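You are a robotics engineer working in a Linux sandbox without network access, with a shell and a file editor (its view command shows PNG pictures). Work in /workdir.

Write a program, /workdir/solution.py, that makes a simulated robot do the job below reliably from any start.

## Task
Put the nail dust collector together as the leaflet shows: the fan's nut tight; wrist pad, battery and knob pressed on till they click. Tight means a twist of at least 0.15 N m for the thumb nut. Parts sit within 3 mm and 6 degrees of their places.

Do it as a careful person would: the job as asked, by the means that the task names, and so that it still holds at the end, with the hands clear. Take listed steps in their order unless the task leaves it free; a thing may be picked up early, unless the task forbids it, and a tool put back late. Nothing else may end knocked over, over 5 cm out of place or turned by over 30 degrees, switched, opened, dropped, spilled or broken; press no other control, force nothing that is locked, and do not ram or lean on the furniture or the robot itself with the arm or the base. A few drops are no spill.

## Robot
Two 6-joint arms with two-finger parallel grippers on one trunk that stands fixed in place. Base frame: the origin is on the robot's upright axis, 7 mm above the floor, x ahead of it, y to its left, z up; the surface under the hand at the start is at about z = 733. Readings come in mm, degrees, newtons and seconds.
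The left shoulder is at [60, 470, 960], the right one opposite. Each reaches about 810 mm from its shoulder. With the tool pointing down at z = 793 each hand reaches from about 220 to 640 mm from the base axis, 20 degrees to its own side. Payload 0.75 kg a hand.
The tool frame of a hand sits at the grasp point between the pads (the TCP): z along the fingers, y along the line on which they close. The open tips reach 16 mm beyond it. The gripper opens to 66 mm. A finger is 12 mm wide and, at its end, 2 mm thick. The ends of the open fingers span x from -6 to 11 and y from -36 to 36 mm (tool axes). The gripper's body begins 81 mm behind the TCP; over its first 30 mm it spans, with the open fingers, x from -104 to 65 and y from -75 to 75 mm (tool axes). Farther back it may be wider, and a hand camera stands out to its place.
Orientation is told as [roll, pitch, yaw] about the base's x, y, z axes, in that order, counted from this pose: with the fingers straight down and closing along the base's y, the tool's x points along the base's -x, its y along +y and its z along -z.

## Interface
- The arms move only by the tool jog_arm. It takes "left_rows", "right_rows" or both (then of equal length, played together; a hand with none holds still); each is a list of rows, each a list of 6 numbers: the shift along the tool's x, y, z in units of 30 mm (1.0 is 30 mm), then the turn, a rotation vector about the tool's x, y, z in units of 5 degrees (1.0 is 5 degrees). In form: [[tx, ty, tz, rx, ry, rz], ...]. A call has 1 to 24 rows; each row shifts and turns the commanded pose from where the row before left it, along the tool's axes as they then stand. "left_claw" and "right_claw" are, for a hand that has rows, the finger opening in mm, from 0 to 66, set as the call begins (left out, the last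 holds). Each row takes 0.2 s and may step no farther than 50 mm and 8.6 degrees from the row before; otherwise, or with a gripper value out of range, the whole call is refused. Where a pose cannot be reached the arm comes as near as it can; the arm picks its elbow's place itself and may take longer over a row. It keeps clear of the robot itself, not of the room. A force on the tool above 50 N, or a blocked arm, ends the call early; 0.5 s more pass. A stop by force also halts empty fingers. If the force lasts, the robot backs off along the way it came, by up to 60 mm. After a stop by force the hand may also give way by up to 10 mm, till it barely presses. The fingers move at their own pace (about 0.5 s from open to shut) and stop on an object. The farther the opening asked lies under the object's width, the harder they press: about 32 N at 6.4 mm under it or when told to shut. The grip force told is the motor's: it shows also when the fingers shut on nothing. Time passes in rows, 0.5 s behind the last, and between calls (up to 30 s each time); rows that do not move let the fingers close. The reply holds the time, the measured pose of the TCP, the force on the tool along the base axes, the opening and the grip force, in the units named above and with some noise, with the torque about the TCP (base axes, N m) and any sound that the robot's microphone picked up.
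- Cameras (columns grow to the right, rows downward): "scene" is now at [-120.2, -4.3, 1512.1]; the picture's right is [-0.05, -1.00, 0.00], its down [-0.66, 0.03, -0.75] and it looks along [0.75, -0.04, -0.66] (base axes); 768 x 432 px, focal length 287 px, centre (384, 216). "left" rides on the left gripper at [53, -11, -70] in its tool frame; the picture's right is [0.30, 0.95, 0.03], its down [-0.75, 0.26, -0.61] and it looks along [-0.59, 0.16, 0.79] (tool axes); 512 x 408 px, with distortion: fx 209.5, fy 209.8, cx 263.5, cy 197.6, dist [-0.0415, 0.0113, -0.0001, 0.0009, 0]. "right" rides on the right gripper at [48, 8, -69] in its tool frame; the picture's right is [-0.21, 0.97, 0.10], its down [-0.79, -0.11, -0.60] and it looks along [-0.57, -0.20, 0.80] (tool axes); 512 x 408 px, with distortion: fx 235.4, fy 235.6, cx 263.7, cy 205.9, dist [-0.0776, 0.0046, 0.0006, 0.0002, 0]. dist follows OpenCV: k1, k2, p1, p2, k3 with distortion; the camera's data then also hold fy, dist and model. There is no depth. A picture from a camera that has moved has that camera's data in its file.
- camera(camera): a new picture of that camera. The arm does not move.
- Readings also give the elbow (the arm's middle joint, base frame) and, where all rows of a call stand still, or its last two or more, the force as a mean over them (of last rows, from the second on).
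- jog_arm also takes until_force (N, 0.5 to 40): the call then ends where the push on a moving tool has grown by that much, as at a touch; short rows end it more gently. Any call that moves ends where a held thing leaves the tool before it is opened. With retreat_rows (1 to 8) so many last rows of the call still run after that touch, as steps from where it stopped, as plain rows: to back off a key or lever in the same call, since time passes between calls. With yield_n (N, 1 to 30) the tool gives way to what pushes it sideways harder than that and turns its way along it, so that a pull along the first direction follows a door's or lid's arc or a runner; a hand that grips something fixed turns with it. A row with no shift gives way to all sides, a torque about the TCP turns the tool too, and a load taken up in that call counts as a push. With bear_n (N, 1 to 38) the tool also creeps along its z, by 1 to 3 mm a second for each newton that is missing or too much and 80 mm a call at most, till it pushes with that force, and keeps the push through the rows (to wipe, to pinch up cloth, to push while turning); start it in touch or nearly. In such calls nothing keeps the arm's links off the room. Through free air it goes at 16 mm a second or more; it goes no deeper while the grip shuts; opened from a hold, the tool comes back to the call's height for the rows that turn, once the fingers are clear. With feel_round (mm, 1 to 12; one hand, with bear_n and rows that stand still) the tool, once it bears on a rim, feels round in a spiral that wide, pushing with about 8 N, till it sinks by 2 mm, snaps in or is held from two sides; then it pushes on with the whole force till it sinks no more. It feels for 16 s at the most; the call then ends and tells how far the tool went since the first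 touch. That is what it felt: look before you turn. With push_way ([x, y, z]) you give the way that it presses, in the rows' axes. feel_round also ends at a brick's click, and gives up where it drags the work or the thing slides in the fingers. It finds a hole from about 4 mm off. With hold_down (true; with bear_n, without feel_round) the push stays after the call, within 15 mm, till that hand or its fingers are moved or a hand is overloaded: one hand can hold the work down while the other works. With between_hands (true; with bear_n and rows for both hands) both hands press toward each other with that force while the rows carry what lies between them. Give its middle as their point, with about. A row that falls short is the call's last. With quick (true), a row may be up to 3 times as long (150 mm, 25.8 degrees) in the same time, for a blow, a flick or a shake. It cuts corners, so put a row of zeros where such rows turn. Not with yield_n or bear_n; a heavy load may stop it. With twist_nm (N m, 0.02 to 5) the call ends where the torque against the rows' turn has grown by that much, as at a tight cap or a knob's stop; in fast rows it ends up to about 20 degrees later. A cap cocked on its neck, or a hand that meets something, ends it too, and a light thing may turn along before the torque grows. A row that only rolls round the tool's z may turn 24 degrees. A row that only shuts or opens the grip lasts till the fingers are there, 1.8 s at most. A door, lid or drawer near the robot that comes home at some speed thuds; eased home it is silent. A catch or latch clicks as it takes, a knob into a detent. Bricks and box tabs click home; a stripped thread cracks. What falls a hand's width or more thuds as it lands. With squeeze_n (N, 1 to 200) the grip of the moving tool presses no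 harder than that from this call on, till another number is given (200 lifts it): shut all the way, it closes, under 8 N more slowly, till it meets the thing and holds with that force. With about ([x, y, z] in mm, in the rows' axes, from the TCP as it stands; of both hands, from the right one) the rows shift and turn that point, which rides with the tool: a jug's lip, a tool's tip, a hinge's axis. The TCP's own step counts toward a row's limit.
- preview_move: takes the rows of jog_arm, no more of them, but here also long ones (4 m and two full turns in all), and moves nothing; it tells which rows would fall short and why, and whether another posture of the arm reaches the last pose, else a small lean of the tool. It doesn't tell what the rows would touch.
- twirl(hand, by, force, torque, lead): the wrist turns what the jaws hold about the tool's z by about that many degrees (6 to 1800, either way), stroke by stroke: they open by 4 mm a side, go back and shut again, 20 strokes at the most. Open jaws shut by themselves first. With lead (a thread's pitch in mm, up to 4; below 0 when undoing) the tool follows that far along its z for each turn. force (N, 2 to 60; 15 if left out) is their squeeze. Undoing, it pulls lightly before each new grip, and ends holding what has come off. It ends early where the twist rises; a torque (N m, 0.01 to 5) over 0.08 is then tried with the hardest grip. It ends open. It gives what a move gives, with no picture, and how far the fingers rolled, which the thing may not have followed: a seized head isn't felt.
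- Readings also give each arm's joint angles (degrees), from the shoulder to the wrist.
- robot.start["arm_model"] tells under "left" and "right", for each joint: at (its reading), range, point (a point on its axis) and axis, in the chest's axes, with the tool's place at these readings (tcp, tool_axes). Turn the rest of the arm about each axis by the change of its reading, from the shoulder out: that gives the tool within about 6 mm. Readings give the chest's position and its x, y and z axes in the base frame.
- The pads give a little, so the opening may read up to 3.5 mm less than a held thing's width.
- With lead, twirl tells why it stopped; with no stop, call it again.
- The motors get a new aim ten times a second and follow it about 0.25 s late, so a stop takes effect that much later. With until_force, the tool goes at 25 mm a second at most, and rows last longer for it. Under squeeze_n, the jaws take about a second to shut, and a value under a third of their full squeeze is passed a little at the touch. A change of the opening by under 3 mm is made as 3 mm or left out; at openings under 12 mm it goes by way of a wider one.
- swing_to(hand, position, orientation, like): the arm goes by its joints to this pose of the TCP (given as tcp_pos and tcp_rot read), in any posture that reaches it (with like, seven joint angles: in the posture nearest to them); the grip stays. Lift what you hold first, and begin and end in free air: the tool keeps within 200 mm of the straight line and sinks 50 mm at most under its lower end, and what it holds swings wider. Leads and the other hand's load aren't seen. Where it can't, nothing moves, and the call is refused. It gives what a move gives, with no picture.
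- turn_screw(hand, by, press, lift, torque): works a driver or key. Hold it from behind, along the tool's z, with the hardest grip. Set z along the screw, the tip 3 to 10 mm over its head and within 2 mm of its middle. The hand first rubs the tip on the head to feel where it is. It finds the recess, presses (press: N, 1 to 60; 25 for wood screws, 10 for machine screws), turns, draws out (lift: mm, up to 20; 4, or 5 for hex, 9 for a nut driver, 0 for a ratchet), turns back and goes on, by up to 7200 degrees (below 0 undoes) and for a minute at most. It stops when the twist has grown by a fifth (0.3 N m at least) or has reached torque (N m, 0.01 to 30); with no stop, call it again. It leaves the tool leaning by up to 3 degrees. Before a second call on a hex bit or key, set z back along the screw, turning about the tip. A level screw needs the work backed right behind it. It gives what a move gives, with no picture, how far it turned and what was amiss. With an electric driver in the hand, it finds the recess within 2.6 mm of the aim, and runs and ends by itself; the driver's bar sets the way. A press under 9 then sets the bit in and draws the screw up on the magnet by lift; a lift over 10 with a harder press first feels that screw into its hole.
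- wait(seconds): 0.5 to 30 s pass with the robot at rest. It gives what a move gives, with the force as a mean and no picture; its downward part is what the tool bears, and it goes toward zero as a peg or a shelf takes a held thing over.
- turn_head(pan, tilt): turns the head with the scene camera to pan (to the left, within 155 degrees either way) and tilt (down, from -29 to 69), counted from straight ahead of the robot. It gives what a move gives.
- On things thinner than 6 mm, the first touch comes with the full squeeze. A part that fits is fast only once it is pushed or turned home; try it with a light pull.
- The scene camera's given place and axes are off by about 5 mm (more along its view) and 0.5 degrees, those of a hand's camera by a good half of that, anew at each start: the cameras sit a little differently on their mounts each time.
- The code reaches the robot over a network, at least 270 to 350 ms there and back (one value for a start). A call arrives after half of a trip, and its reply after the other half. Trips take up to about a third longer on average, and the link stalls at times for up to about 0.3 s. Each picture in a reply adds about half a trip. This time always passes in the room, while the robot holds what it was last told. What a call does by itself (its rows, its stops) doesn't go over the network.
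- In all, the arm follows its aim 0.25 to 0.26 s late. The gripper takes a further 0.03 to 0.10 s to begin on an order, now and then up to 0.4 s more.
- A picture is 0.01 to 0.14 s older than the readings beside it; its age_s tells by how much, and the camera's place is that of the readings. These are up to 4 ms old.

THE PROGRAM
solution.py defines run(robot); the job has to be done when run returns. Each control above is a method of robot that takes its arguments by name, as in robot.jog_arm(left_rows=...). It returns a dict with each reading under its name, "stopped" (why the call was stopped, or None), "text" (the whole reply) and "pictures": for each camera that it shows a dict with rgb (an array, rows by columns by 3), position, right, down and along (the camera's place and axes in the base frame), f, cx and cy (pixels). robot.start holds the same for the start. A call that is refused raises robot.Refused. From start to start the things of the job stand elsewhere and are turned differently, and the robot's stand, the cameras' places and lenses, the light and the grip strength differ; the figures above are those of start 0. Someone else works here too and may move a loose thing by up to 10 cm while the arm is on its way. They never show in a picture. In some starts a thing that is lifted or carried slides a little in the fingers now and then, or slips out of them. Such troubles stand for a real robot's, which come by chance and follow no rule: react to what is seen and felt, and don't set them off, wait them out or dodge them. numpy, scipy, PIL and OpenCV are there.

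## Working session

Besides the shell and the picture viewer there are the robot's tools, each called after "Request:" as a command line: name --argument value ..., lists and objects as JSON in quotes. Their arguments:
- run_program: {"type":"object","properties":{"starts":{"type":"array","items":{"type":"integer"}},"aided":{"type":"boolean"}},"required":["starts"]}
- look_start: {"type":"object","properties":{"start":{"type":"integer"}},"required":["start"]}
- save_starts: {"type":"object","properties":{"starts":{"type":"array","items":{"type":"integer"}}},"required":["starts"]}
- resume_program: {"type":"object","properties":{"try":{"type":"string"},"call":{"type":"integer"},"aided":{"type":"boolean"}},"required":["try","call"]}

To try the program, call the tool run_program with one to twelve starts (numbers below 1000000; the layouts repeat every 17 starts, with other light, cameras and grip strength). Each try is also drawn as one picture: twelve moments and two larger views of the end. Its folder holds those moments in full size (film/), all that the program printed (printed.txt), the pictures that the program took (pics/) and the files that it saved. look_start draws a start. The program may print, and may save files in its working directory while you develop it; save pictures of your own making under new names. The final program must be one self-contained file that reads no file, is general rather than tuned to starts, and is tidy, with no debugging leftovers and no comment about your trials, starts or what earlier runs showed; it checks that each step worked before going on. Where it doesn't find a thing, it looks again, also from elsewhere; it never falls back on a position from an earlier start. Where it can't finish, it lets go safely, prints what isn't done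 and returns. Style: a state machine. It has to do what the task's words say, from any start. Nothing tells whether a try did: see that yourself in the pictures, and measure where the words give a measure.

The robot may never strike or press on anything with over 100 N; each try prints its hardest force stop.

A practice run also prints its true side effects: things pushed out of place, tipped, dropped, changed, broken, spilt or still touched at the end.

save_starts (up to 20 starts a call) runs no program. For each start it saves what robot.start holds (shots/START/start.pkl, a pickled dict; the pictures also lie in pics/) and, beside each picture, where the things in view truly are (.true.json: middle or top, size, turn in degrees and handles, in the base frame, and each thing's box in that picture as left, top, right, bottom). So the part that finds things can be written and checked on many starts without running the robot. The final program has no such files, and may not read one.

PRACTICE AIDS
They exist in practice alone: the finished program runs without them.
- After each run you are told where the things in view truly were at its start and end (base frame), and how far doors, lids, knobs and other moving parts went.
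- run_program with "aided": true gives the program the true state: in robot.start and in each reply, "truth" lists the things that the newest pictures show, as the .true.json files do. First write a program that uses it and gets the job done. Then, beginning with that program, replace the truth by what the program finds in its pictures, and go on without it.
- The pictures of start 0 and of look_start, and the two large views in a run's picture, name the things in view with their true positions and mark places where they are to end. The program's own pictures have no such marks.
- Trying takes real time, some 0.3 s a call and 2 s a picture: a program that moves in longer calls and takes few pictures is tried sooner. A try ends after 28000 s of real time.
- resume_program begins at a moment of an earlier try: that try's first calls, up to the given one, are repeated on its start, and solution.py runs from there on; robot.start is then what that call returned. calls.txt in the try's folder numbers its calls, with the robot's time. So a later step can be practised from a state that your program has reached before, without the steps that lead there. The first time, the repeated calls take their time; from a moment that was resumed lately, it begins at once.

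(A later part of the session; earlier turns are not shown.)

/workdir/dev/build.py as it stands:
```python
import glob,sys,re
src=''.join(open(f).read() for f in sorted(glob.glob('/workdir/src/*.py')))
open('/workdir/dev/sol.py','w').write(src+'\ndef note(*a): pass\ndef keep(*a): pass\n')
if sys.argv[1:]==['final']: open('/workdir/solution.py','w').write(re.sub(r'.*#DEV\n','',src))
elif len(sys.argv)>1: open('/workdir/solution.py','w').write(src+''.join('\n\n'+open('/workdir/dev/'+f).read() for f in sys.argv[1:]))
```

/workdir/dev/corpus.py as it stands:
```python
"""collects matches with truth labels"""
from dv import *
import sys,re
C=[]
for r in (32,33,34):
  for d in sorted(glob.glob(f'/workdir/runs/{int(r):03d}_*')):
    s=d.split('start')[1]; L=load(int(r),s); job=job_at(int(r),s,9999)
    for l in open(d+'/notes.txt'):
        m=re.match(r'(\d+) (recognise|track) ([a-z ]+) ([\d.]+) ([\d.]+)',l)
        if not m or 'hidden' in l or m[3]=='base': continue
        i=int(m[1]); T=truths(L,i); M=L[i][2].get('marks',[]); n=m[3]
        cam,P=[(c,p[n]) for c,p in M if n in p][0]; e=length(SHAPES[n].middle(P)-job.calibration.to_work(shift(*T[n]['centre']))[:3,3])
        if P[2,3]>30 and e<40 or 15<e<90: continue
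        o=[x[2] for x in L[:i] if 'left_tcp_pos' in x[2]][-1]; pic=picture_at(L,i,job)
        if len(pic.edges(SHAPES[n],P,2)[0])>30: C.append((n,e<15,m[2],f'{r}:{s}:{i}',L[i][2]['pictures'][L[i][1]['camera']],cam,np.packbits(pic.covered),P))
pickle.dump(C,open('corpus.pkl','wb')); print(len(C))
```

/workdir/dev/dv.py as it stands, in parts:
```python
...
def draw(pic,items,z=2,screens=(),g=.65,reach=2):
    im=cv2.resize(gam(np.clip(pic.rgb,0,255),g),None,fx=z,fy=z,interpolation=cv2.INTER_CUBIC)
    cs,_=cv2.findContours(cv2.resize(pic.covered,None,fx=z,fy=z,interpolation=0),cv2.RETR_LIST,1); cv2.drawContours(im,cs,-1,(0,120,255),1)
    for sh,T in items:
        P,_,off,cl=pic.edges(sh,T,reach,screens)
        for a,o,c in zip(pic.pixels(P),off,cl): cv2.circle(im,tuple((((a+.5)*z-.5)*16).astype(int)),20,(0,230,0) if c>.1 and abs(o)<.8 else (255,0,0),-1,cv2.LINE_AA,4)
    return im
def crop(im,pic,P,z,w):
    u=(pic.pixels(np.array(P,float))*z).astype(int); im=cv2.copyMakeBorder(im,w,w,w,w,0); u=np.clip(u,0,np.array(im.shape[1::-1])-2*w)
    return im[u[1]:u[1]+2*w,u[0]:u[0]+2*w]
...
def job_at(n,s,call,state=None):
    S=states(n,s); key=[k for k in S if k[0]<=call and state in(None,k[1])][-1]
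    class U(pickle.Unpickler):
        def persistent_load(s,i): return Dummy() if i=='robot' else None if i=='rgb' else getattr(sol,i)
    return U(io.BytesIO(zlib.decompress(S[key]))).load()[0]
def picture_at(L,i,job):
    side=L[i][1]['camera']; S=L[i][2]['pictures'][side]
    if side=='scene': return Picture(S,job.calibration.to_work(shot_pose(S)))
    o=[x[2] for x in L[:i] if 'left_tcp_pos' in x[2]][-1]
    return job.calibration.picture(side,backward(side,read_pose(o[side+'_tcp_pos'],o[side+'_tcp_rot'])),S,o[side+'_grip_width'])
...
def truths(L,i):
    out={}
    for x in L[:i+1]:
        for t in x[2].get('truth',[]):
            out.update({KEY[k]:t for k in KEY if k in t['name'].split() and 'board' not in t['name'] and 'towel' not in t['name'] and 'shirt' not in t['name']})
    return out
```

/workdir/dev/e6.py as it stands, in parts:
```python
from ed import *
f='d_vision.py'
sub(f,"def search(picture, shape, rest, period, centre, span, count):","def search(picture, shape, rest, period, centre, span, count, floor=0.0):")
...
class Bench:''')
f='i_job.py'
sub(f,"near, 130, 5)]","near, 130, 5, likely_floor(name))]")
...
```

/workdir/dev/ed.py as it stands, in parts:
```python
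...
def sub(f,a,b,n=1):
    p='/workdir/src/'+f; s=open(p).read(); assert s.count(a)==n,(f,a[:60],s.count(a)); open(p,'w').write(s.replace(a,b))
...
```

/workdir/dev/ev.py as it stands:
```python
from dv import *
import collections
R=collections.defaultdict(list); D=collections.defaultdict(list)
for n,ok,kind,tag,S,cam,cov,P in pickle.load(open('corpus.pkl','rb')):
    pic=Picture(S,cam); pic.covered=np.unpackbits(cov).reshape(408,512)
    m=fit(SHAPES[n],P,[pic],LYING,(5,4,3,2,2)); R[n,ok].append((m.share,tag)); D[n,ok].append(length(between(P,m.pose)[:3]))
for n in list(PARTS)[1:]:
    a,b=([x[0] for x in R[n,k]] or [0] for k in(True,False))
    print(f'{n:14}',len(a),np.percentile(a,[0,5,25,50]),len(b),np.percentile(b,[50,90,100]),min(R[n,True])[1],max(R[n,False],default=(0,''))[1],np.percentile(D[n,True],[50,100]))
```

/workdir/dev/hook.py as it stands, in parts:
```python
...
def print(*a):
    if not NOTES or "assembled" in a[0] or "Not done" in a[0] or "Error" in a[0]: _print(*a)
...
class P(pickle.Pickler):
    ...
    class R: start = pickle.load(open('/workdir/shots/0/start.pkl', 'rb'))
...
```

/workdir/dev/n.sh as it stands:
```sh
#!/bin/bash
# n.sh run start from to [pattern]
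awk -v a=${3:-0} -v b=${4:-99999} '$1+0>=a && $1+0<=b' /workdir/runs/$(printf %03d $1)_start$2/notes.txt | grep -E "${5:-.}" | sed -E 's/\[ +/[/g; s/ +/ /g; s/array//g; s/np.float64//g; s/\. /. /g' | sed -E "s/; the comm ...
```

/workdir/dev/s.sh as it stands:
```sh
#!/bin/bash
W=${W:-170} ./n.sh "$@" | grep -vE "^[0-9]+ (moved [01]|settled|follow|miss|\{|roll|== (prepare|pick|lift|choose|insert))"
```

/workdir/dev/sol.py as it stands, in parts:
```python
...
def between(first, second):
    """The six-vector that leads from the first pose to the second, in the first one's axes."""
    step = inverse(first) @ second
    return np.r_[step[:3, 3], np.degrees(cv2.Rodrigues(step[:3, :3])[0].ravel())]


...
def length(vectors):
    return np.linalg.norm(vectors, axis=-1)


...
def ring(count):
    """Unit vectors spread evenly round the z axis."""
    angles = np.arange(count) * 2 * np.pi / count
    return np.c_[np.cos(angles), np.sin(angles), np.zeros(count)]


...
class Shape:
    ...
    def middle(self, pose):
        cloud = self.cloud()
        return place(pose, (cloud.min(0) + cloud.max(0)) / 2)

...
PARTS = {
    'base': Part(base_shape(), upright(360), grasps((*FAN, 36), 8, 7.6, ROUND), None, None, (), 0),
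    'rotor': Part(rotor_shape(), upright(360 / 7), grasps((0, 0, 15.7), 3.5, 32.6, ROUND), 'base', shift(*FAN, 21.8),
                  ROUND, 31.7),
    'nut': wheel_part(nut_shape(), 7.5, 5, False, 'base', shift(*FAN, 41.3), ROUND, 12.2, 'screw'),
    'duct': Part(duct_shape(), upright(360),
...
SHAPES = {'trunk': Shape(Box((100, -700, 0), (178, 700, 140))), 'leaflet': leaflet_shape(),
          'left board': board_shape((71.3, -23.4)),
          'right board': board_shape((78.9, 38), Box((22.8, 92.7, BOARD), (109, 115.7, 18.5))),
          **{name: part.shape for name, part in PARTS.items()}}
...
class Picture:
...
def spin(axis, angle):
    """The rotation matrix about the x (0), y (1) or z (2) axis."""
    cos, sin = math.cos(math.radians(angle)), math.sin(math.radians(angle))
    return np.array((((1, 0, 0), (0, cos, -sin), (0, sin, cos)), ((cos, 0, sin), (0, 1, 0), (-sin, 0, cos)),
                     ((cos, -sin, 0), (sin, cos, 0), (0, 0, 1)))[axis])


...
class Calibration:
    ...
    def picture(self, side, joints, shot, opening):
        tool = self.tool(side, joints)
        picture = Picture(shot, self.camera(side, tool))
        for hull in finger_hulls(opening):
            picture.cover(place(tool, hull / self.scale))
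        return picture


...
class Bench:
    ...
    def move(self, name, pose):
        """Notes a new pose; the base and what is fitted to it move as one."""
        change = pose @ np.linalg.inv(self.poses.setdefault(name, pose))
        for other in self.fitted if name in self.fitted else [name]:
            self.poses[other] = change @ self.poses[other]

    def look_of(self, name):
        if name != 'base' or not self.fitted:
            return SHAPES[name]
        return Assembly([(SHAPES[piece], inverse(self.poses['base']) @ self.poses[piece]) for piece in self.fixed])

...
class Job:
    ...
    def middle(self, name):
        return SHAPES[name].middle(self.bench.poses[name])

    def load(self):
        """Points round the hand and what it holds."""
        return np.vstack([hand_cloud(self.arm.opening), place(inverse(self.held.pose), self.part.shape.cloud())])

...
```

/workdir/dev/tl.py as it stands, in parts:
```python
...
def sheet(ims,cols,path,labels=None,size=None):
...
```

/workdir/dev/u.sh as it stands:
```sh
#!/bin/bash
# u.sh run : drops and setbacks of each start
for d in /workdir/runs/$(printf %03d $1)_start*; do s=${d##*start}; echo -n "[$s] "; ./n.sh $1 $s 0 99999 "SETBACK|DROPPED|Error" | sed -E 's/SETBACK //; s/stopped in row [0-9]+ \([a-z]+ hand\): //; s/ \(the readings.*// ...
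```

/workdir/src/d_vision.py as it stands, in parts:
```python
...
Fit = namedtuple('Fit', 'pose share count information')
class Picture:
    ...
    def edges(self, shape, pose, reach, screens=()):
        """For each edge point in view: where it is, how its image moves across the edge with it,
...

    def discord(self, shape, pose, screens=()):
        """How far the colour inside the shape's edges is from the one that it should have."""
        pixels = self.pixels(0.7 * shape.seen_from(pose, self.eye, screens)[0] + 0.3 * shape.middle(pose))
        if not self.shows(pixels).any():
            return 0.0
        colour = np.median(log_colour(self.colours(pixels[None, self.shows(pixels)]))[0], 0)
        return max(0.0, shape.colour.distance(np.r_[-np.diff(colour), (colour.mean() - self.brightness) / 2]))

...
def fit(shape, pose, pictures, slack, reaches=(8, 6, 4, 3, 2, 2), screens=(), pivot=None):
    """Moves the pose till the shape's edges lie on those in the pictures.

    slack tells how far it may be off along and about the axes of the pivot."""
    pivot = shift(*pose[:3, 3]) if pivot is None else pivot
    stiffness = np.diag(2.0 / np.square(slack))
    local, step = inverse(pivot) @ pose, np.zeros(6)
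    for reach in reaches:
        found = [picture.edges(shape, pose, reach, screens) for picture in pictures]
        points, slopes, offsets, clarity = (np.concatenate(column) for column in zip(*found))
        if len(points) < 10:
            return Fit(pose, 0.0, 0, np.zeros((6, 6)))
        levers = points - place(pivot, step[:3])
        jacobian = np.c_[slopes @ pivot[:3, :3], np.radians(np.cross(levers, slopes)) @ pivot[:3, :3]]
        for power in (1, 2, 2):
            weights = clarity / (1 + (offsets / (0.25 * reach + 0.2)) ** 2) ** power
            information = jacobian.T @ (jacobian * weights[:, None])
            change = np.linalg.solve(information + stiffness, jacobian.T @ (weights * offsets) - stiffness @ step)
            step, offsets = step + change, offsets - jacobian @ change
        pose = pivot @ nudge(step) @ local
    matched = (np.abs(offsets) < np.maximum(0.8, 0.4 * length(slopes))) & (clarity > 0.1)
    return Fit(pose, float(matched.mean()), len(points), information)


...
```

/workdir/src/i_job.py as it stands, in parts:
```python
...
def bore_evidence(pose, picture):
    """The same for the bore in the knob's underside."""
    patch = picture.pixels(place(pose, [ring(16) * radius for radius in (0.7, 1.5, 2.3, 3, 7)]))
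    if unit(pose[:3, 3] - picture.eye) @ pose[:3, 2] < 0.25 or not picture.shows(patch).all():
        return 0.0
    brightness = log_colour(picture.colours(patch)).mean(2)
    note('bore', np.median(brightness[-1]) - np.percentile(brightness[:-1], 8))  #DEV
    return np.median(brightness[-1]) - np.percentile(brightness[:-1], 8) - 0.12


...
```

Request:
run_program --starts '[6]' --aided true

```text
start 6: the program ran to its end; ended at 941 s after 314 calls; force stops 0; side effects: none; picture: runs/037_start6/film.png
truly, at the start (base frame, mm): dust collector base middle [449.0, -117.0, 770.0], turned -86.0 degrees; black fan rotor middle [574.0, 60.0, 759.0], turned -68.0 degrees; white fan duct middle [599.0, 241.0, 787.0], turned -68.0 degrees; teal carbon filter middle [292.0, -309.0, 756.0], turned 78.0 degrees; yellow pleated filter middle [355.0, -436.0, 758.0], turned 85.0 degrees; metal grille middle [527.0, -355.0, 758.0], turned 2.0 degrees; thumb nut middle [287.0, -28.0, 751.0], turned 42.0 degrees; pink wrist pad middle [497.0, -489.0, 765.0], turned 79.0 degrees; blue battery pack middle [412.0, 303.0, 761.0], turned -26.0 degrees; black speed knob middle [623.0, -409.0, 753.0], turned -129.0 degrees; duct board middle [477.0, 174.0, 752.0], turned -91.0 degrees; filter board middle [436.0, -409.0, 753.0], turned -100.0 degrees
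truly, at the end (base frame, mm): dust collector base middle [451.0, -122.0, 770.0], turned -89.0 degrees; black fan rotor middle [574.0, 60.0, 759.0], turned -68.0 degrees; white fan duct middle [599.0, 241.0, 787.0], turned -68.0 degrees; teal carbon filter middle [292.0, -309.0, 756.0], turned 78.0 degrees; yellow pleated filter middle [355.0, -436.0, 758.0], turned 85.0 degrees; metal grille middle [527.0, -355.0, 758.0], turned 2.0 degrees; thumb nut middle [287.0, -28.0, 751.0], turned 42.0 degrees; pink wrist pad middle [497.0, -489.0, 765.0], turned 79.0 degrees; blue battery pack middle [412.0, 303.0, 761.0], turned -26.0 degrees; black speed knob middle [418.0, -185.0, 792.0], turned 135.0 degrees; filter board middle [436.0, -409.0, 753.0], turned -100.0 degrees; duct board middle [477.0, 174.0, 752.0], turned -91.0 degrees
The collector is assembled.
```

```bash
cd /workdir/dev; ./s.sh 37 6 35 999 "bore|BACK|SETB|plan|set down|recog|check|Err|relay" | head -70
```

```text
37 bore 0.04225564
37 recognise knob 0.98 47 47 [634.5 -424. -0.4 0 0 0 ] moved 4.03 False
39 bore 0.013791084
39 relay inf Counter({'table': 735})
39 plan 25.86 right tilt 0.01 skew (7, 0) at [-0.8 2.9 21.2]
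43 bore 0.17098737
43 SETBACK it is not where it was
50 recognise knob 0.00 0 66 [421.4 -188.9 57.8 -121.9 -132.4 -0.1] moved 489.88 True
52 bore 0.1932807
52 recognise knob 0.48 44 24 [681.6 -727.4 39. 26.3 -169.4 -1.3] moved 103.33 True
54 bore 0.027740479
54 recognise knob 1.00 36 36 [634.7 -424. 1.7 0 0 0 ] moved 0.19 True
56 bore 0.05576396
56 relay inf Counter({'table': 735})
56 plan 27.20 right tilt 29.97 skew (0, 0) at [-1.8 -1.8 22.9]
59 bore 0.046277285
65 bore 0.15080953
65 SETBACK it is not where it was
72 bore 0.03045702
72 recognise knob 1.00 36 36 [634.6 -423.9 2.1 0.2 0.4 0 ] moved 0.39 True
74 bore 0.02517581
74 relay inf Counter({'table': 734})
74 plan 28.56 right tilt 19.62 skew (0, 0) at [-0.6 0.3 22.9]
77 bore 0.069401264
82 bore 0.0660944
85 set down [270 45. 0 0 0 120.]
99 bore 0.061622143
99 recognise knob 0.76 36 36 [269.7 46.6 1.9 0.2 0.3 0 ] moved 2.31 True
101 recognise knob 0.73 48 72 [604.9 -331.4 20.3 89.8 -37.2 -104.9] moved 96.27 True
103 recognise knob 0.47 72 72 [681.6 -778.1 16.1 -40.9 83.3 40.8] moved 133.45 True
106 bore 0.03384638
106 relay inf Counter({'table': 777})
106 plan 23.85 left tilt 0.00 skew (0, 0) at [0 3. 21.2]
111 bore 0.116556406
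115 bore 0.052022934
118 set down [270 45. 0 0 0 -100.]
130 bore 0.060406208
130 recognise knob 1.00 44 44 [273.6 44.7 -0.1 0 0 0 ] moved 15.89 True
132 bore 0.02435875
132 relay inf Counter({'table': 734})
132 plan 23.77 left tilt 0.03 skew (0, 0) at [3. 0 21.2]
135 bore 0.36953998
135 SETBACK it is not where it was
142 bore 0.025494576
142 recognise knob 1.00 44 44 [273.6 44.6 -0.1 0 0 0 ] moved 0.43 True
144 bore 0.015638828
144 relay inf Counter({'table': 734})
144 plan 24.31 left tilt 10.24 skew (0, 0) at [0 -1.2 22.3]
147 bore 0.15133023
147 SETBACK it is not where it was
154 bore 0.0058193207
154 recognise knob 1.00 44 44 [273.7 44.6 0.3 0 0 0 ] moved 0.13 True
156 bore 0.011479378
156 relay inf Counter({'table': 750})
156 plan 24.60 left tilt 20.00 skew (0, 0) at [0.7 0 22.9]
160 bore 0.069202185
170 bore 0.048591852
173 set down [375. 150 5.5 0 0 20 ]
186 bore 0.01619625
186 recognise knob 0.77 44 44 [374.9 150.1 7.2 0 -0.4 19.9] moved 1.61 True
188 bore -0.0030686855
188 recognise knob 1.00 62 62 [374.3 148.8 5. 0 0 0 ] moved 146.03 True
190 bore 0.055060863
190 relay inf Counter({'table': 749})
190 plan 15.66 left tilt 49.98 skew (0, 0) at [-5.9 0 21.4]
193 bore 0.053459644
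201 set down [355.6 367.5 13.3 -46.7 80.9 46.7]
214 recognise knob 0.61 71 71 [355.5 369.7 14.7 -46.4 81.1 46.4] moved 13.34 True
216 recognise knob 0.56 75 75 [446.4 163.3 16.4 -48.1 80.8 47.8] moved 69.93 True
218 bore 0.5799794
```

```bash
cd /workdir/dev; ./s.sh 37 6 218 999 "bore|BACK|SETB|plan|set down|recog|check|Err" | cut -c1-110| tr '\n' '|'; cat > q1.py <<'E'
from dv import *
ims=[]
for r,s,n,I in ((37,6,'knob',(99,101,135,214,216,218,250,270)),(34,15,'nut',(171,173,178,186))):
  L=load(r,s)
  for i in I:
    while not any(n in m[1] for m in L[i][2].get('marks',[])) or L[i][1]['camera']=='scene': i-=1
    S=L[i][2]['pictures'][L[i][1]['camera']]; c,p=L[i][2]['marks'][-1]; pic=Picture(S,c)
    ims.append(crop(draw(pic,[(SHAPES[n],p[n])] if i in(99,101,214,216) else [],4),pic,SHAPES[n].middle(p[n]),4,150))
sheet(ims,6,'a.png',size=(220,220))
E
python q1.py
```

```text
218 bore 0.5799794|218 plan 4.53 left tilt 49.99 skew (7, 0) at [-8.9 0 -1.2]|230 set down [360 375. 17.4 137.9 -115.7 0 ]|239 ON ITS BACK|243 bore 1.1218276|243 recognise knob 0.75 44 24 [365.3 373.3 19. 0 180 0 ] moved 8.79 True|245 bore 0.9841287|245 plan 21.08 left tilt 40.00 skew (-7, 15) at [-8.9 0 -1.2]|256 set down [286.5 38.6 13.3 76.6 64.3 -76.6]|270 recognise knob 0.73 71 68 [287.4 42. 19.1 83.2 -62.2 48.7] moved 9.77 True|272 recognise knob 0.51 73 72 [351.1 311.1 17.1 -0.7 -92.9 -0.7] moved 66.27 True|274 plan 5.72 right tilt 33.23 skew (0, 0) at [7.1 -1.9 19.9]|311 == check knob right|313 check 0.89 55 [-0.2 -0.2 -0.7 0 0 0 ] (T([64.9, -35.5, 48.9]), -136.0, 0)|
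```

View /workdir/pics/a.png

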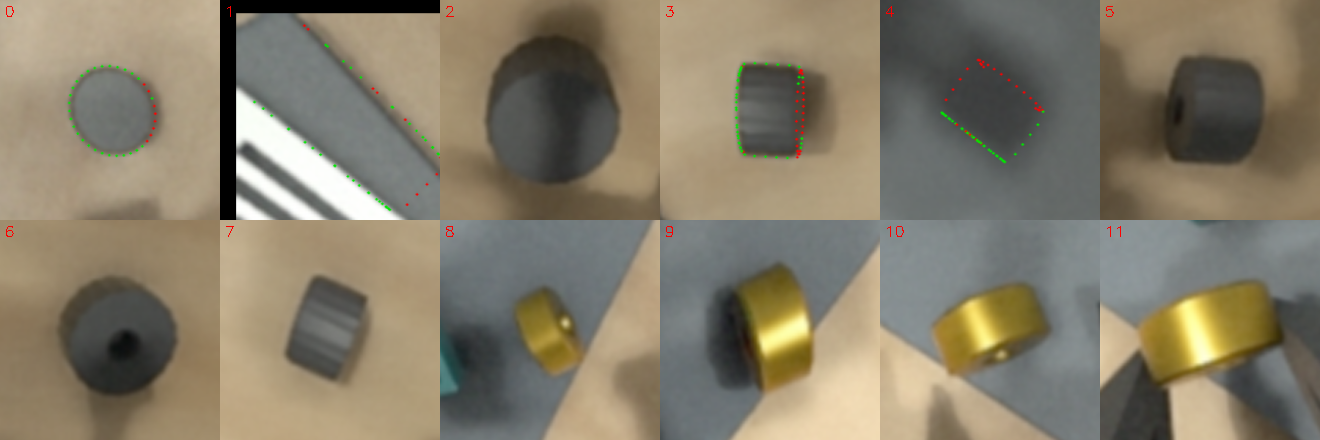

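```bash
cd /workdir/dev; cat > p.py <<'E'
from ed import *
sub('i_job.py',"""np.median(brightness[-1]) - np.percentile(brightness[:-1], 8))  #DEV""","""float(np.percentile(brightness[-1], 4) - np.percentile(brightness[:-1], 15)))  #DEV""")
sub('i_job.py',"return np.median(brightness[-1]) - np.percentile(brightness[:-1], 8) - 0.12","return np.percentile(brightness[-1], 4) - np.percentile(brightness[:-1], 15) - 0.14")
sub('i_job.py',"ring(16) * radius for radius in (0.7","ring(32) * radius for radius in (0.7")
sub('d_vision.py',"""    return Fit(pose, float(matched.mean()), len(points), information)""","""    spacing = np.concatenate([picture.spacing(edges[0]) for picture, edges in zip(pictures, found)])
    return Fit(pose, float(np.average(matched, weights=spacing)), len(points), information)""")
sub('d_vision.py',"""    def discord(self""","""    def spacing(self, points):
        \"\"\"Weights by which points that crowd together in the picture count as one.\"\"\"
        pixels = (self.pixels(points) @ (1, 1j)).astype(np.complex64)
        return 1 / np.maximum(1 - np.abs(pixels[:, None] - pixels) / 5, 0).sum(1)

    def discord(self""")
E
python p.py; python build.py; sed -i 's/for r in (32,33,34)/for r in (32,33,34,35,37)/' corpus.py; python corpus.py; sed -i 's/R\[n,ok\].append((m.share,tag))/R[n,ok].append((m.share-2*pic.discord(SHAPES[n],m.pose),tag))/' ev.py; python ev.py
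```

```text
rotor          81 [0.54 0.58 0.63 0.68] 40 [-0.19  0.3   0.57] 34:1:99 34:11:191 [0.32 5.  ]
nut            121 [0.32 0.51 0.71 0.79] 68 [-0.2   0.4   0.61] 34:14:196 34:14:253 [0.6  6.64]
duct           114 [0.22 0.28 0.42 0.61] 1 [0. 0. 0.] 32:7:498  [0.75 5.27]
teal filter    44 [0.76 0.78 0.81 0.87] 85 [0.38 0.46 0.84] 33:12:322 34:15:465 [0.19 0.8 ]
yellow filter  36 [0.76 0.77 0.82 0.83] 94 [0.42 0.48 0.51] 32:7:360 33:13:559 [0.21 1.32]
grille         63 [0.79 0.92 0.96 0.99] 1 [0. 0. 0.] 34:4:450  [0.23 3.  ]
pad            40 [0.3  0.4  0.5  0.68] 1 [0. 0. 0.] 32:7:444  [0.53 1.94]
battery        59 [0.6  0.77 0.88 0.93] 101 [0.02 0.36 0.44] 32:8:457 34:4:771 [0.5  3.55]
knob           16 [0.46 0.58 0.75 0.84] 1 [0. 0. 0.] 33:10:556  [0.85 1.78]Traceback (most recent call last):
  File "/workdir/dev/corpus.py", line 7, in <module>
    s=d.split('start')[1]; L=load(int(r),s); job=job_at(int(r),s,9999)
                                                 ~~~~~~^^^^^^^^^^^^^^^
  File "/workdir/dev/dv.py", line 40, in job_at
    S=states(n,s); key=[k for k in S if k[0]<=call and state in(None,k[1])][-1]
                       ~~~~~~~~~~~~~~~~~~~~~~~~~~~~~~~~~~~~~~~~~~~~~~~~~~~~^^^^
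IndexError: list index out of range
```

```bash
cd /workdir/dev; sed -i 's/(32,33,34,35,37)/(32,33,34,37)/' corpus.py; for n in duct pad; do grep -hE "^[0-9]+ (track|recognise) $n" ../runs/03[234]*/notes.txt | awk '{printf "%s ", ($2=="track")?"t"$5:"r"$4}'; echo; done | cut -c1-900
```

```text
r0.85 t0.97 t0.77 t0.80 t0.83 t0.98 t0.68 t0.85 t1.00 t0.62 t0.80 t0.94 t0.75 t0.68 t0.82 t0.83 r0.86 t0.88 t0.85 t0.95 t0.95 t1.00 t0.67 t0.84 t0.82 t0.74 t0.61 t0.82 t0.85 t0.80 t0.75 t0.82 r0.91 t0.84 t0.96 t0.93 t1.00 t0.98 t0.81 t0.72 t19 t0.57 t0.76 t0.76 t0.83 t0.78 t0.77 t0.85 r0.93 t0.97 t0.68 t0.66 t0.64 r0.90 t0.86 t0.80 t0.76 t0.75 t1.00 t0.71 t0.69 t0.84 t0.67 t0.54 t0.60 t0.73 t0.49 t0.37 t0.50 t0.52 t0.51 r0.87 t0.85 t0.85 t0.85 t0.81 t0.86 t0.76 t0.90 t0.75 t0.98 t0.76 t0.78 t0.72 t0.78 t0.71 t0.60 t0.71 t0.60 t0.73 t0.62 t0.85 r0.91 t0.88 t0.75 t0.80 r0.87 t0.86 t0.84 t0.81 r0.86 t0.83 t0.82 t0.79 r0.87 t0.84 t0.76 t0.73 r0.90 t0.95 t0.93 t0.91 r0.89 t0.85 t0.83 t0.82 r0.87 t0.83 t0.76 t0.70 
r0.83 t0.91 t0.89 t0.91 r0.86 t1.00 t0.77 t0.70 r0.92 t1.00 t0.69 t0.77 r0.47 t0.59 t0.61 t0.46 r0.50 t0.63 t0.59 t0.50 r0.59 t0.63 t0.59 t0.50 r0.52 t0.61 t0.56 t0.52 r0.91 t0.92 t0.97 t0.92 r0.91 t0.96 t0.94 t0.94 r0.62 t0.81 t0.83 t0.79 t0.93 t0.84 r1.00 r0.86 t0.86 t0.98 t0.93 
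```

```bash
cd /workdir/dev; python build.py hook.py && python -c "import sol" && echo built
```

```text
built
```

Request:
run_program --starts '[52,53,56,58,60,64]' --aided true

```text
start 52: the program ran to its end; ended at 1376 s after 558 calls; force stops 0; side effects: none; picture: runs/038_start52/film.png
truly, at the start (base frame, mm): dust collector base middle [479.0, -39.0, 763.0], turned -87.0 degrees; black fan rotor middle [563.0, 155.0, 751.0], turned 128.0 degrees; white fan duct middle [584.0, 414.0, 779.0], turned 15.0 degrees; teal carbon filter middle [333.0, -243.0, 749.0], turned 163.0 degrees; yellow pleated filter middle [402.0, -399.0, 749.0], turned -147.0 degrees; metal grille middle [538.0, -219.0, 749.0], turned 148.0 degrees; thumb nut middle [300.0, 8.0, 742.0], turned -158.0 degrees; pink wrist pad middle [641.0, -392.0, 757.0], turned -96.0 degrees; blue battery pack middle [378.0, 266.0, 753.0], turned 81.0 degrees; black speed knob middle [679.0, -263.0, 745.0], turned 56.0 degrees; duct board middle [458.0, 260.0, 743.0], turned -91.0 degrees; filter board middle [490.0, -317.0, 745.0], turned -83.0 degrees; leaflet middle [765.0, 35.0, 869.0], turned -84.0 degrees
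truly, at the end (base frame, mm): dust collector base middle [363.0, -12.0, 763.0], turned -62.0 degrees; white fan duct middle [345.0, 22.0, 792.0], turned -62.0 degrees; yellow pleated filter middle [354.0, 28.0, 818.0], turned 118.0 degrees; metal grille middle [355.0, 27.0, 834.0], turned -62.0 degrees; pink wrist pad middle [295.0, -4.0, 835.0], turned -62.0 degrees; blue battery pack middle [425.0, -53.0, 788.0], turned 117.0 degrees; black speed knob middle [364.0, -86.0, 785.0], turned 143.0 degrees; filter board middle [490.0, -317.0, 745.0], turned -83.0 degrees; duct board middle [458.0, 260.0, 743.0], turned -91.0 degrees
The collector is assembled.

start 53: the program ran to its end; ended at 1396 s after 578 calls; force stops 0; side effects: none; picture: runs/038_start53/film.png
truly, at the start (base frame, mm): dust collector base middle [494.0, -124.0, 763.0], turned -80.0 degrees; black fan rotor middle [542.0, 151.0, 751.0], turned -104.0 degrees; white fan duct middle [560.0, 300.0, 780.0], turned 168.0 degrees; teal carbon filter middle [328.0, -319.0, 749.0], turned 180.0 degrees; yellow pleated filter middle [549.0, -323.0, 749.0], turned -150.0 degrees; metal grille middle [425.0, -482.0, 749.0], turned 6.0 degrees; thumb nut middle [420.0, 68.0, 748.0], turned 48.0 degrees; pink wrist pad middle [569.0, -471.0, 759.0], turned 90.0 degrees; blue battery pack middle [417.0, 277.0, 753.0], turned -174.0 degrees; black speed knob middle [679.0, -365.0, 744.0], turned 106.0 degrees; duct board middle [473.0, 203.0, 743.0], turned -86.0 degrees; filter board middle [467.0, -404.0, 745.0], turned -90.0 degrees; leaflet middle [796.0, -83.0, 868.0], turned -98.0 degrees
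truly, at the end (base frame, mm): dust collector base middle [345.0, -107.0, 763.0], turned -82.0 degrees; white fan duct middle [339.0, -69.0, 792.0], turned -82.0 degrees; yellow pleated filter middle [350.0, -67.0, 819.0], turned -82.0 degrees; metal grille middle [350.0, -66.0, 835.0], turned 98.0 degrees; pink wrist pad middle [282.0, -77.0, 836.0], turned 98.0 degrees; blue battery pack middle [388.0, -167.0, 788.0], turned -82.0 degrees; black speed knob middle [320.0, -177.0, 785.0], turned -171.0 degrees; filter board middle [467.0, -404.0, 745.0], turned -90.0 degrees; duct board middle [473.0, 203.0, 743.0], turned -86.0 degrees
The collector is assembled.

start 56: the program ran to its end; ended at 1398 s after 566 calls; force stops 0; side effects: none; picture: runs/038_start56/film.png
truly, at the start (base frame, mm): dust collector base middle [350.0, -159.0, 763.0], turned 15.0 degrees; black fan rotor middle [562.0, 35.0, 752.0], turned 172.0 degrees; white fan duct middle [618.0, 172.0, 780.0], turned -30.0 degrees; teal carbon filter middle [354.0, -504.0, 751.0], turned 89.0 degrees; yellow pleated filter middle [312.0, -349.0, 751.0], turned 150.0 degrees; metal grille middle [533.0, -366.0, 751.0], turned -40.0 degrees; thumb nut middle [345.0, 93.0, 749.0], turned -116.0 degrees; pink wrist pad middle [521.0, -521.0, 760.0], turned -95.0 degrees; blue battery pack middle [388.0, 291.0, 754.0], turned 73.0 degrees; black speed knob middle [606.0, -573.0, 746.0], turned -180.0 degrees; filter board middle [428.0, -450.0, 746.0], turned -95.0 degrees; duct board middle [463.0, 176.0, 744.0], turned -98.0 degrees; leaflet middle [761.0, -200.0, 870.0], turned -94.0 degrees
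truly, at the end (base frame, mm): dust collector base middle [313.0, -186.0, 763.0], turned -64.0 degrees; white fan duct middle [297.0, -152.0, 792.0], turned -64.0 degrees; yellow pleated filter middle [306.0, -148.0, 818.0], turned 116.0 degrees; metal grille middle [307.0, -147.0, 833.0], turned -64.0 degrees; pink wrist pad middle [247.0, -176.0, 834.0], turned -64.0 degrees; blue battery pack middle [371.0, -228.0, 788.0], turned -63.0 degrees; black speed knob middle [311.0, -258.0, 785.0], turned -90.0 degrees; filter board middle [428.0, -454.0, 746.0], turned -94.0 degrees; duct board middle [466.0, 175.0, 745.0], turned -97.0 degrees
The collector is assembled.

start 58: the program ran to its end; ended at 1432 s after 586 calls; force stops 0; side effects: none; picture: runs/038_start58/film.png
truly, at the start (base frame, mm): dust collector base middle [368.0, -100.0, 772.0], turned 108.0 degrees; black fan rotor middle [578.0, 143.0, 761.0], turned 144.0 degrees; white fan duct middle [488.0, 333.0, 789.0], turned 140.0 degrees; teal carbon filter middle [381.0, -331.0, 759.0], turned -166.0 degrees; yellow pleated filter middle [425.0, -468.0, 759.0], turned -77.0 degrees; metal grille middle [546.0, -219.0, 758.0], turned -69.0 degrees; thumb nut middle [378.0, 127.0, 758.0], turned 135.0 degrees; pink wrist pad middle [550.0, -299.0, 767.0], turned 161.0 degrees; blue battery pack middle [341.0, 181.0, 763.0], turned -32.0 degrees; black speed knob middle [667.0, -406.0, 754.0], turned -105.0 degrees; duct board middle [465.0, 215.0, 753.0], turned -89.0 degrees; filter board middle [485.0, -379.0, 755.0], turned -76.0 degrees
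truly, at the end (base frame, mm): dust collector base middle [369.0, -105.0, 772.0], turned 107.0 degrees; white fan duct middle [380.0, -141.0, 800.0], turned 107.0 degrees; yellow pleated filter middle [370.0, -144.0, 827.0], turned -73.0 degrees; metal grille middle [370.0, -145.0, 842.0], turned -74.0 degrees; pink wrist pad middle [433.0, -125.0, 842.0], turned -73.0 degrees; blue battery pack middle [319.0, -54.0, 796.0], turned -74.0 degrees; black speed knob middle [383.0, -35.0, 794.0], turned -102.0 degrees; filter board middle [485.0, -379.0, 755.0], turned -76.0 degrees; duct board middle [474.0, 209.0, 753.0], turned -87.0 degrees
The collector is assembled.

start 60: the program ran to its end; ended at 3899 s after 1181 calls; force stops 0; side effects: none; picture: runs/038_start60/film.png
truly, at the start (base frame, mm): dust collector base middle [370.0, 97.0, 768.0], turned -119.0 degrees; black fan rotor middle [439.0, 290.0, 757.0], turned -79.0 degrees; white fan duct middle [501.0, 506.0, 784.0], turned 54.0 degrees; teal carbon filter middle [342.0, -139.0, 755.0], turned 87.0 degrees; yellow pleated filter middle [356.0, -309.0, 755.0], turned -39.0 degrees; metal grille middle [474.0, -150.0, 755.0], turned -177.0 degrees; thumb nut middle [463.0, -304.0, 753.0], turned 118.0 degrees; pink wrist pad middle [556.0, -283.0, 763.0], turned 70.0 degrees; blue battery pack middle [275.0, 398.0, 759.0], turned -30.0 degrees; black speed knob middle [262.0, 329.0, 756.0], turned 156.0 degrees; filter board middle [413.0, -205.0, 750.0], turned -86.0 degrees; duct board middle [375.0, 386.0, 748.0], turned -90.0 degrees; leaflet middle [690.0, 127.0, 874.0], turned -81.0 degrees
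truly, at the end (base frame, mm): dust collector base middle [360.0, 98.0, 768.0], turned -127.0 degrees; white fan duct middle [383.0, 129.0, 798.0], turned -127.0 degrees; yellow pleated filter middle [392.0, 121.0, 825.0], turned -127.0 degrees; metal grille middle [392.0, 123.0, 840.0], turned -127.0 degrees; pink wrist pad middle [337.0, 164.0, 842.0], turned 53.0 degrees; blue battery pack middle [346.0, 24.0, 795.0], turned -128.0 degrees; black speed knob middle [292.0, 67.0, 791.0], turned -174.0 degrees; duct board middle [375.0, 386.0, 748.0], turned -90.0 degrees; filter board middle [413.0, -205.0, 750.0], turned -86.0 degrees
Not done: duct, teal filter, yellow filter, grille, pad, knob

start 64: the program ran to its end; ended at 1567 s after 638 calls; force stops 0; side effects: none; picture: runs/038_start64/film.png
truly, at the start (base frame, mm): dust collector base middle [416.0, -9.0, 769.0], turned 179.0 degrees; black fan rotor middle [539.0, 185.0, 758.0], turned 82.0 degrees; white fan duct middle [462.0, 372.0, 787.0], turned -76.0 degrees; teal carbon filter middle [387.0, -208.0, 756.0], turned 84.0 degrees; yellow pleated filter middle [401.0, -375.0, 756.0], turned 89.0 degrees; metal grille middle [529.0, -226.0, 756.0], turned 96.0 degrees; thumb nut middle [267.0, 64.0, 749.0], turned -80.0 degrees; pink wrist pad middle [520.0, -387.0, 765.0], turned -139.0 degrees; blue battery pack middle [309.0, 349.0, 760.0], turned 123.0 degrees; black speed knob middle [607.0, -313.0, 755.0], turned 116.0 degrees; duct board middle [408.0, 269.0, 749.0], turned -86.0 degrees; filter board middle [453.0, -291.0, 751.0], turned -88.0 degrees; leaflet middle [713.0, -16.0, 875.0], turned -86.0 degrees
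truly, at the end (base frame, mm): dust collector base middle [337.0, -2.0, 769.0], turned 152.0 degrees; white fan duct middle [372.0, -20.0, 799.0], turned 152.0 degrees; yellow pleated filter middle [366.0, -31.0, 827.0], turned 152.0 degrees; metal grille middle [367.0, -30.0, 843.0], turned 152.0 degrees; pink wrist pad middle [399.0, 31.0, 844.0], turned -28.0 degrees; blue battery pack middle [262.0, -2.0, 796.0], turned 151.0 degrees; black speed knob middle [294.0, 61.0, 792.0], turned 153.0 degrees; duct board middle [408.0, 269.0, 749.0], turned -86.0 degrees; filter board middle [452.0, -291.0, 751.0], turned -88.0 degrees
The collector is assembled.
```

```bash
cd /workdir/dev; ./u.sh 38
```

```text
[52]  | 325 the held thing left the tool
[53]  | 526 the collector is not where it was x2
[56]  | 361 the collector is not where it was x5
[58]  | 246 it does not go in | 325 the held thing left the tool
[60]  | 243 the collector is not where it was | 288 something is in the way | 526 the collector is not where it was | 559 it is not where it was | 589 the collector is not where it was x4 | 643 it is not on its seat | 687 not found x4 | 899 it is not where it was | 981 not found | 998 no grasp reaches it x3 | 1123 not found | 1142 no grasp reaches it x3
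[64]  | 458 it cannot be seated as it is held
```

```bash
cd /workdir/dev; cat > fin.py <<'E'
"""fin.py run: true end offsets of the parts from their seats"""
from dv import *
import sys
W={'rotor':(-38.5,11.5,32),'nut':(-38.5,11.5,47.7),'duct':(-38.5,0,55.6),'teal filter':(-38.5,11.5,67.3),'yellow filter':(-38.5,11.5,83),'grille':(-38.5,11.5,98.5),'pad':(-38.5,-57.4,99.5),'battery':(65.5,34.6,51.7),'knob':(65.6,-34.5,49.2)}
for d in sorted(glob.glob(f'/workdir/runs/{int(sys.argv[1]):03d}_*')):
    s=d.split('start')[1]; L=load(int(sys.argv[1]),s); R={}
    for x in L:
        T=truths([x],0)
        if 'base' not in T: continue
        b=T['base']
        for n,t in T.items():
            if n!='base': R[n]=(spin(2,-b['yaw'])@(np.array(t['centre'])-[*b['centre'][:2],b['foot_top_z'][0]])/(b['size'][0]/208)-W[n],t['tilt'])
    print(s,' '.join(f"{n[:3]} {length(o[:2]):.1f}/{o[2]:.1f}"+(f'/t{t}' if t%90>1 else '')+('!!' if length(o)>2.6 else '') for n,(o,t) in R.items()))
E
python fin.py 38; for x in "53 515 530" "56 350 400" "60 235 243" "60 520 526" "60 585 643"; do ./s.sh 38 $x "track base|recognise base|host|check|== (align|check)" | cut -c1-100; echo; done
```

```text
52 rot 0.7/0.2 duc 0.2/0.7 tea 0.9/0.0 yel 1.4/-0.6 gri 0.2/-0.0 nut 0.4/0.5 pad 1.1/-0.0 bat 1.1/0.6 kno 0.7/0.0
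53 rot 0.7/0.5 duc 0.9/0.6 tea 0.3/0.7 yel 1.1/-0.2 gri 1.3/0.1 nut 0.3/0.6 pad 0.6/0.1 bat 1.3/0.5/t2 kno 0.9/0.1
56 rot 0.4/-0.1 duc 0.6/1.0 tea 0.6/0.7 yel 0.8/0.4 gri 0.6/0.4 nut 0.6/0.7 pad 1.0/0.4 bat 0.5/0.8 kno 0.2/0.2
58 rot 1.0/0.1 duc 0.5/0.3 tea 0.8/-0.0 yel 0.8/0.8 gri 1.4/0.8 nut 1.0/-0.1 pad 0.7/-0.2 bat 0.6/0.0 kno 0.8/0.5
60 rot 0.3/-0.3 duc 0.4/0.9 tea 0.3/0.1 yel 1.2/0.2 gri 1.1/-0.4 nut 0.3/0.8 pad 0.1/0.5 bat 2.1/1.8/t2!! kno 1.0/0.3
64 rot 0.7/0.2 duc 0.5/0.1 tea 0.7/0.1 yel 0.3/0.0 gri 1.1/0.1 nut 1.1/0.1 pad 0.6/0.1 bat 0.9/1.0 kno 0.4/-0.4
520 == align knob right
523 track base 0.51 0.51 324 all 0.50 324 [-0.6 -1.2 -0.1 0 0 0.4]
523 host base 0.63 82 [0.1 -0.1 -0.1 0 0 0 ]
526 track base 0.47 0.48 308 all 0.48 628 [-0.4 0.3 -0.3 0 0 -0.2]
526 recognise base 0.47 308 600 [343.2 -106.4 -0.2 0 0 -81.4] moved 0.58 False

359 == check grille right
361 track base 0.41 0.39 286 all 0.42 282 [-1.1 0.2 -0.2 0 0 0 ]
361 recognise base 0.57 246 629 [310.9 -192.2 -1.3 -0.1 0 -62.3] moved 1.19 False
365 == check grille right
367 track base 0.49 0.48 409 all 0.48 409 [-1.4 0.4 0 0 0 -0.3]
367 recognise base 0.57 390 692 [311.2 -192.1 -1. -0.1 -0.2 -62.3] moved 1.12 False
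371 == check grille right
373 track base 0.46 0.46 408 all 0.46 408 [-1.7 0.8 0 0 0 -0.2]
373 recognise base 0.61 382 692 [311.3 -191.6 -0.9 -0.1 -0.2 -62.3] moved 1.64 False
373 host duct 0.41 212 [-0.6 0.1 0 0 0 -0.3]
373 check 0.94 280 [0 0 -2.9 0 0 -0.1] (T([-38.8, 12.5, 98.9]), 0.0, 0)
391 == align pad right
394 track base 0.70 0.72 335 all 0.75 335 [0.8 -0.5 -0.4 0 0 0.5]
394 host duct 0.65 101 [-0.4 0.1 -0.1 0 0 -0.3]
397 track base 0.63 0.69 334 all 0.75 699 [0.2 0.1 -0.7 0 0 0.1]
397 host duct 0.72 207 [-0.4 0.1 -0.2 0 0 -0.4]

241 == check duct left
243 track base hidden 0
243 recognise base 1.00 39 360 [381.8 102.4 3.5 0 0 -37.1] moved 18.34 False

524 == check battery right
526 track base 0.46 0.41 545 all 0.42 544 [2.4 -0.3 -0.1 0 0 -0.1]
526 recognise base 0.57 545 630 [359. 92.8 -3.5 -0.1 0 -127.1] moved 1.33 False

586 track base 0.45 0.56 354 all 0.58 355 [0.5 -2.5 -0.7 0 0 1.3]
586 host base 0.54 76 [-0.6 -0.2 0 0 0 0.1]
589 track base 0.29 0.44 315 all 0.57 655 [0.7 0.1 -0.8 0 -0.1 -0.1]
589 recognise base 0.31 321 659 [355.4 92.4 1.3 0 0 -125.6] moved 1.84 False
593 == align knob left
596 track base 0.65 0.66 317 all 0.69 319 [2.4 -0.5 -0.5 0 -0.1 -0.6]
596 host base 0.54 44 [-0.2 0.1 0 0 0 0.1]
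599 track base 0.49 0.51 299 all 0.59 618 [-1.1 0 -0.9 0 -0.1 -0.1]
599 host base 0.45 90 [0.5 0.3 0.1 0 0 0 ]
618 == check knob left
620 track base 0.49 0.47 476 all 0.47 478 [1.7 0.9 -0.3 0 0 0.2]
620 recognise base 0.49 477 711 [361.2 90.9 -1.8 0.1 0 -127.6] moved 2.83 False
625 == check knob left
627 track base 0.42 0.45 516 all 0.45 517 [1.4 1.2 -0.1 0 0 -0.7]
627 recognise base 0.48 516 631 [358.9 91.9 -0.8 0.1 0 -127.3] moved 0.97 False
632 == check knob left
634 track base 0.42 0.50 518 all 0.50 518 [1.4 1.5 -0.1 0 0 -0.8]
634 recognise base 0.50 518 632 [359.5 90.9 -0.2 0.1 0.1 -127.7] moved 1.95 False
639 == check duct left
641 track base 0.77 0.77 73 all 0.77 73 [3.3 1.5 0 0 0 -0.1]
641 host base 0.74 14 [0 -0.1 0 0 0 0 ]
641 check 0.76 102 [-4.4 -0.5 -0.3 0 0 -0.4] (T([-38.2, -0.3, 56.5]), 0.0, 0)
643 track base 0.60 0.60 114 all 0.61 114 [-0.4 -0.3 0 0 0 -0.6]
643 host base 0.48 39 [0.5 0.2 0 0 0 -0.1]
643 check 0.76 136 [-1.4 -2.9 1.2 0.1 0 0.5] (T([-38.2, -0.3, 56.5]), 0.0, 0)
```

```bash
cd /workdir/dev; cat > ma.py <<'E'
"""ma.py run start:call ... : the assembly as fitted"""
from dv import *
import sys
Ls={}; ims=[]
for a in sys.argv[2:]:
    s,i=a.split(':'); i=int(i); r=int(sys.argv[1]); L=Ls.get(s) or Ls.setdefault(s,load(r,s)); job=job_at(r,s,i-1); pic=picture_at(L,i,job)
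    P=[p['base'] for c,p in L[i][2]['marks'] if 'base' in p][-1]; b=job.bench; b.move('base',P)
    print(a,{n[:3]:between(b.poses[PARTS[n].host]@PARTS[n].seat,b.poses[n])[[0,1,2,5]].round(1).tolist() for n in b.fixed[1:]})
    ims.append(draw(pic,[(b.look_of('base'),P)],2))
n=len(ims); sheet(ims,2 if n in(2,4) else min(3,n),'a.png',sys.argv[2:],(512,408) if n>4 or n==3 else (700,558))
E
python ma.py 38 56:367 60:526 60:634 53:526
```

```text
56:367 {'nut': [0.1, -0.2, 0.0, 45.0], 'duc': [0.1, 0.3, 0.0, -0.1], 'tea': [0.3, -0.1, -0.0, 180.0], 'yel': [0.4, -0.9, -0.0, 0.0]}
60:526 {'nut': [-0.4, -0.1, 0.0, 30.0], 'duc': [-0.2, 0.5, 0.0, -0.5], 'tea': [-0.2, 1.4, 0.0, -0.2], 'yel': [0.4, 1.2, 0.0, -179.9], 'gri': [-1.3, 0.9, 0.0, -0.1], 'pad': [0.8, -0.6, 0.0, 1.3]}
60:634 {'nut': [-0.4, -0.1, -0.0, 30.0], 'duc': [-0.2, 0.5, 0.0, -0.5], 'tea': [-0.2, 1.4, -0.0, -0.2], 'yel': [0.4, 1.2, 0.0, -179.9], 'gri': [-1.3, 0.9, 0.0, -0.1], 'pad': [0.8, -0.6, 0.0, 1.3], 'bat': [-0.2, 0.3, 0.0, 179.3]}
53:526 {'nut': [0.2, -0.3, -0.0, 15.0], 'duc': [1.1, 0.0, 0.0, 0.0], 'tea': [-0.6, 0.6, -0.0, 179.9], 'yel': [0.5, -1.0, 0.0, -0.0], 'gri': [-0.9, -0.7, 0.0, -180.0], 'pad': [-0.8, 1.0, 0.0, -179.9], 'bat': [-0.1, -1.7, 0.0, 179.8]}
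```

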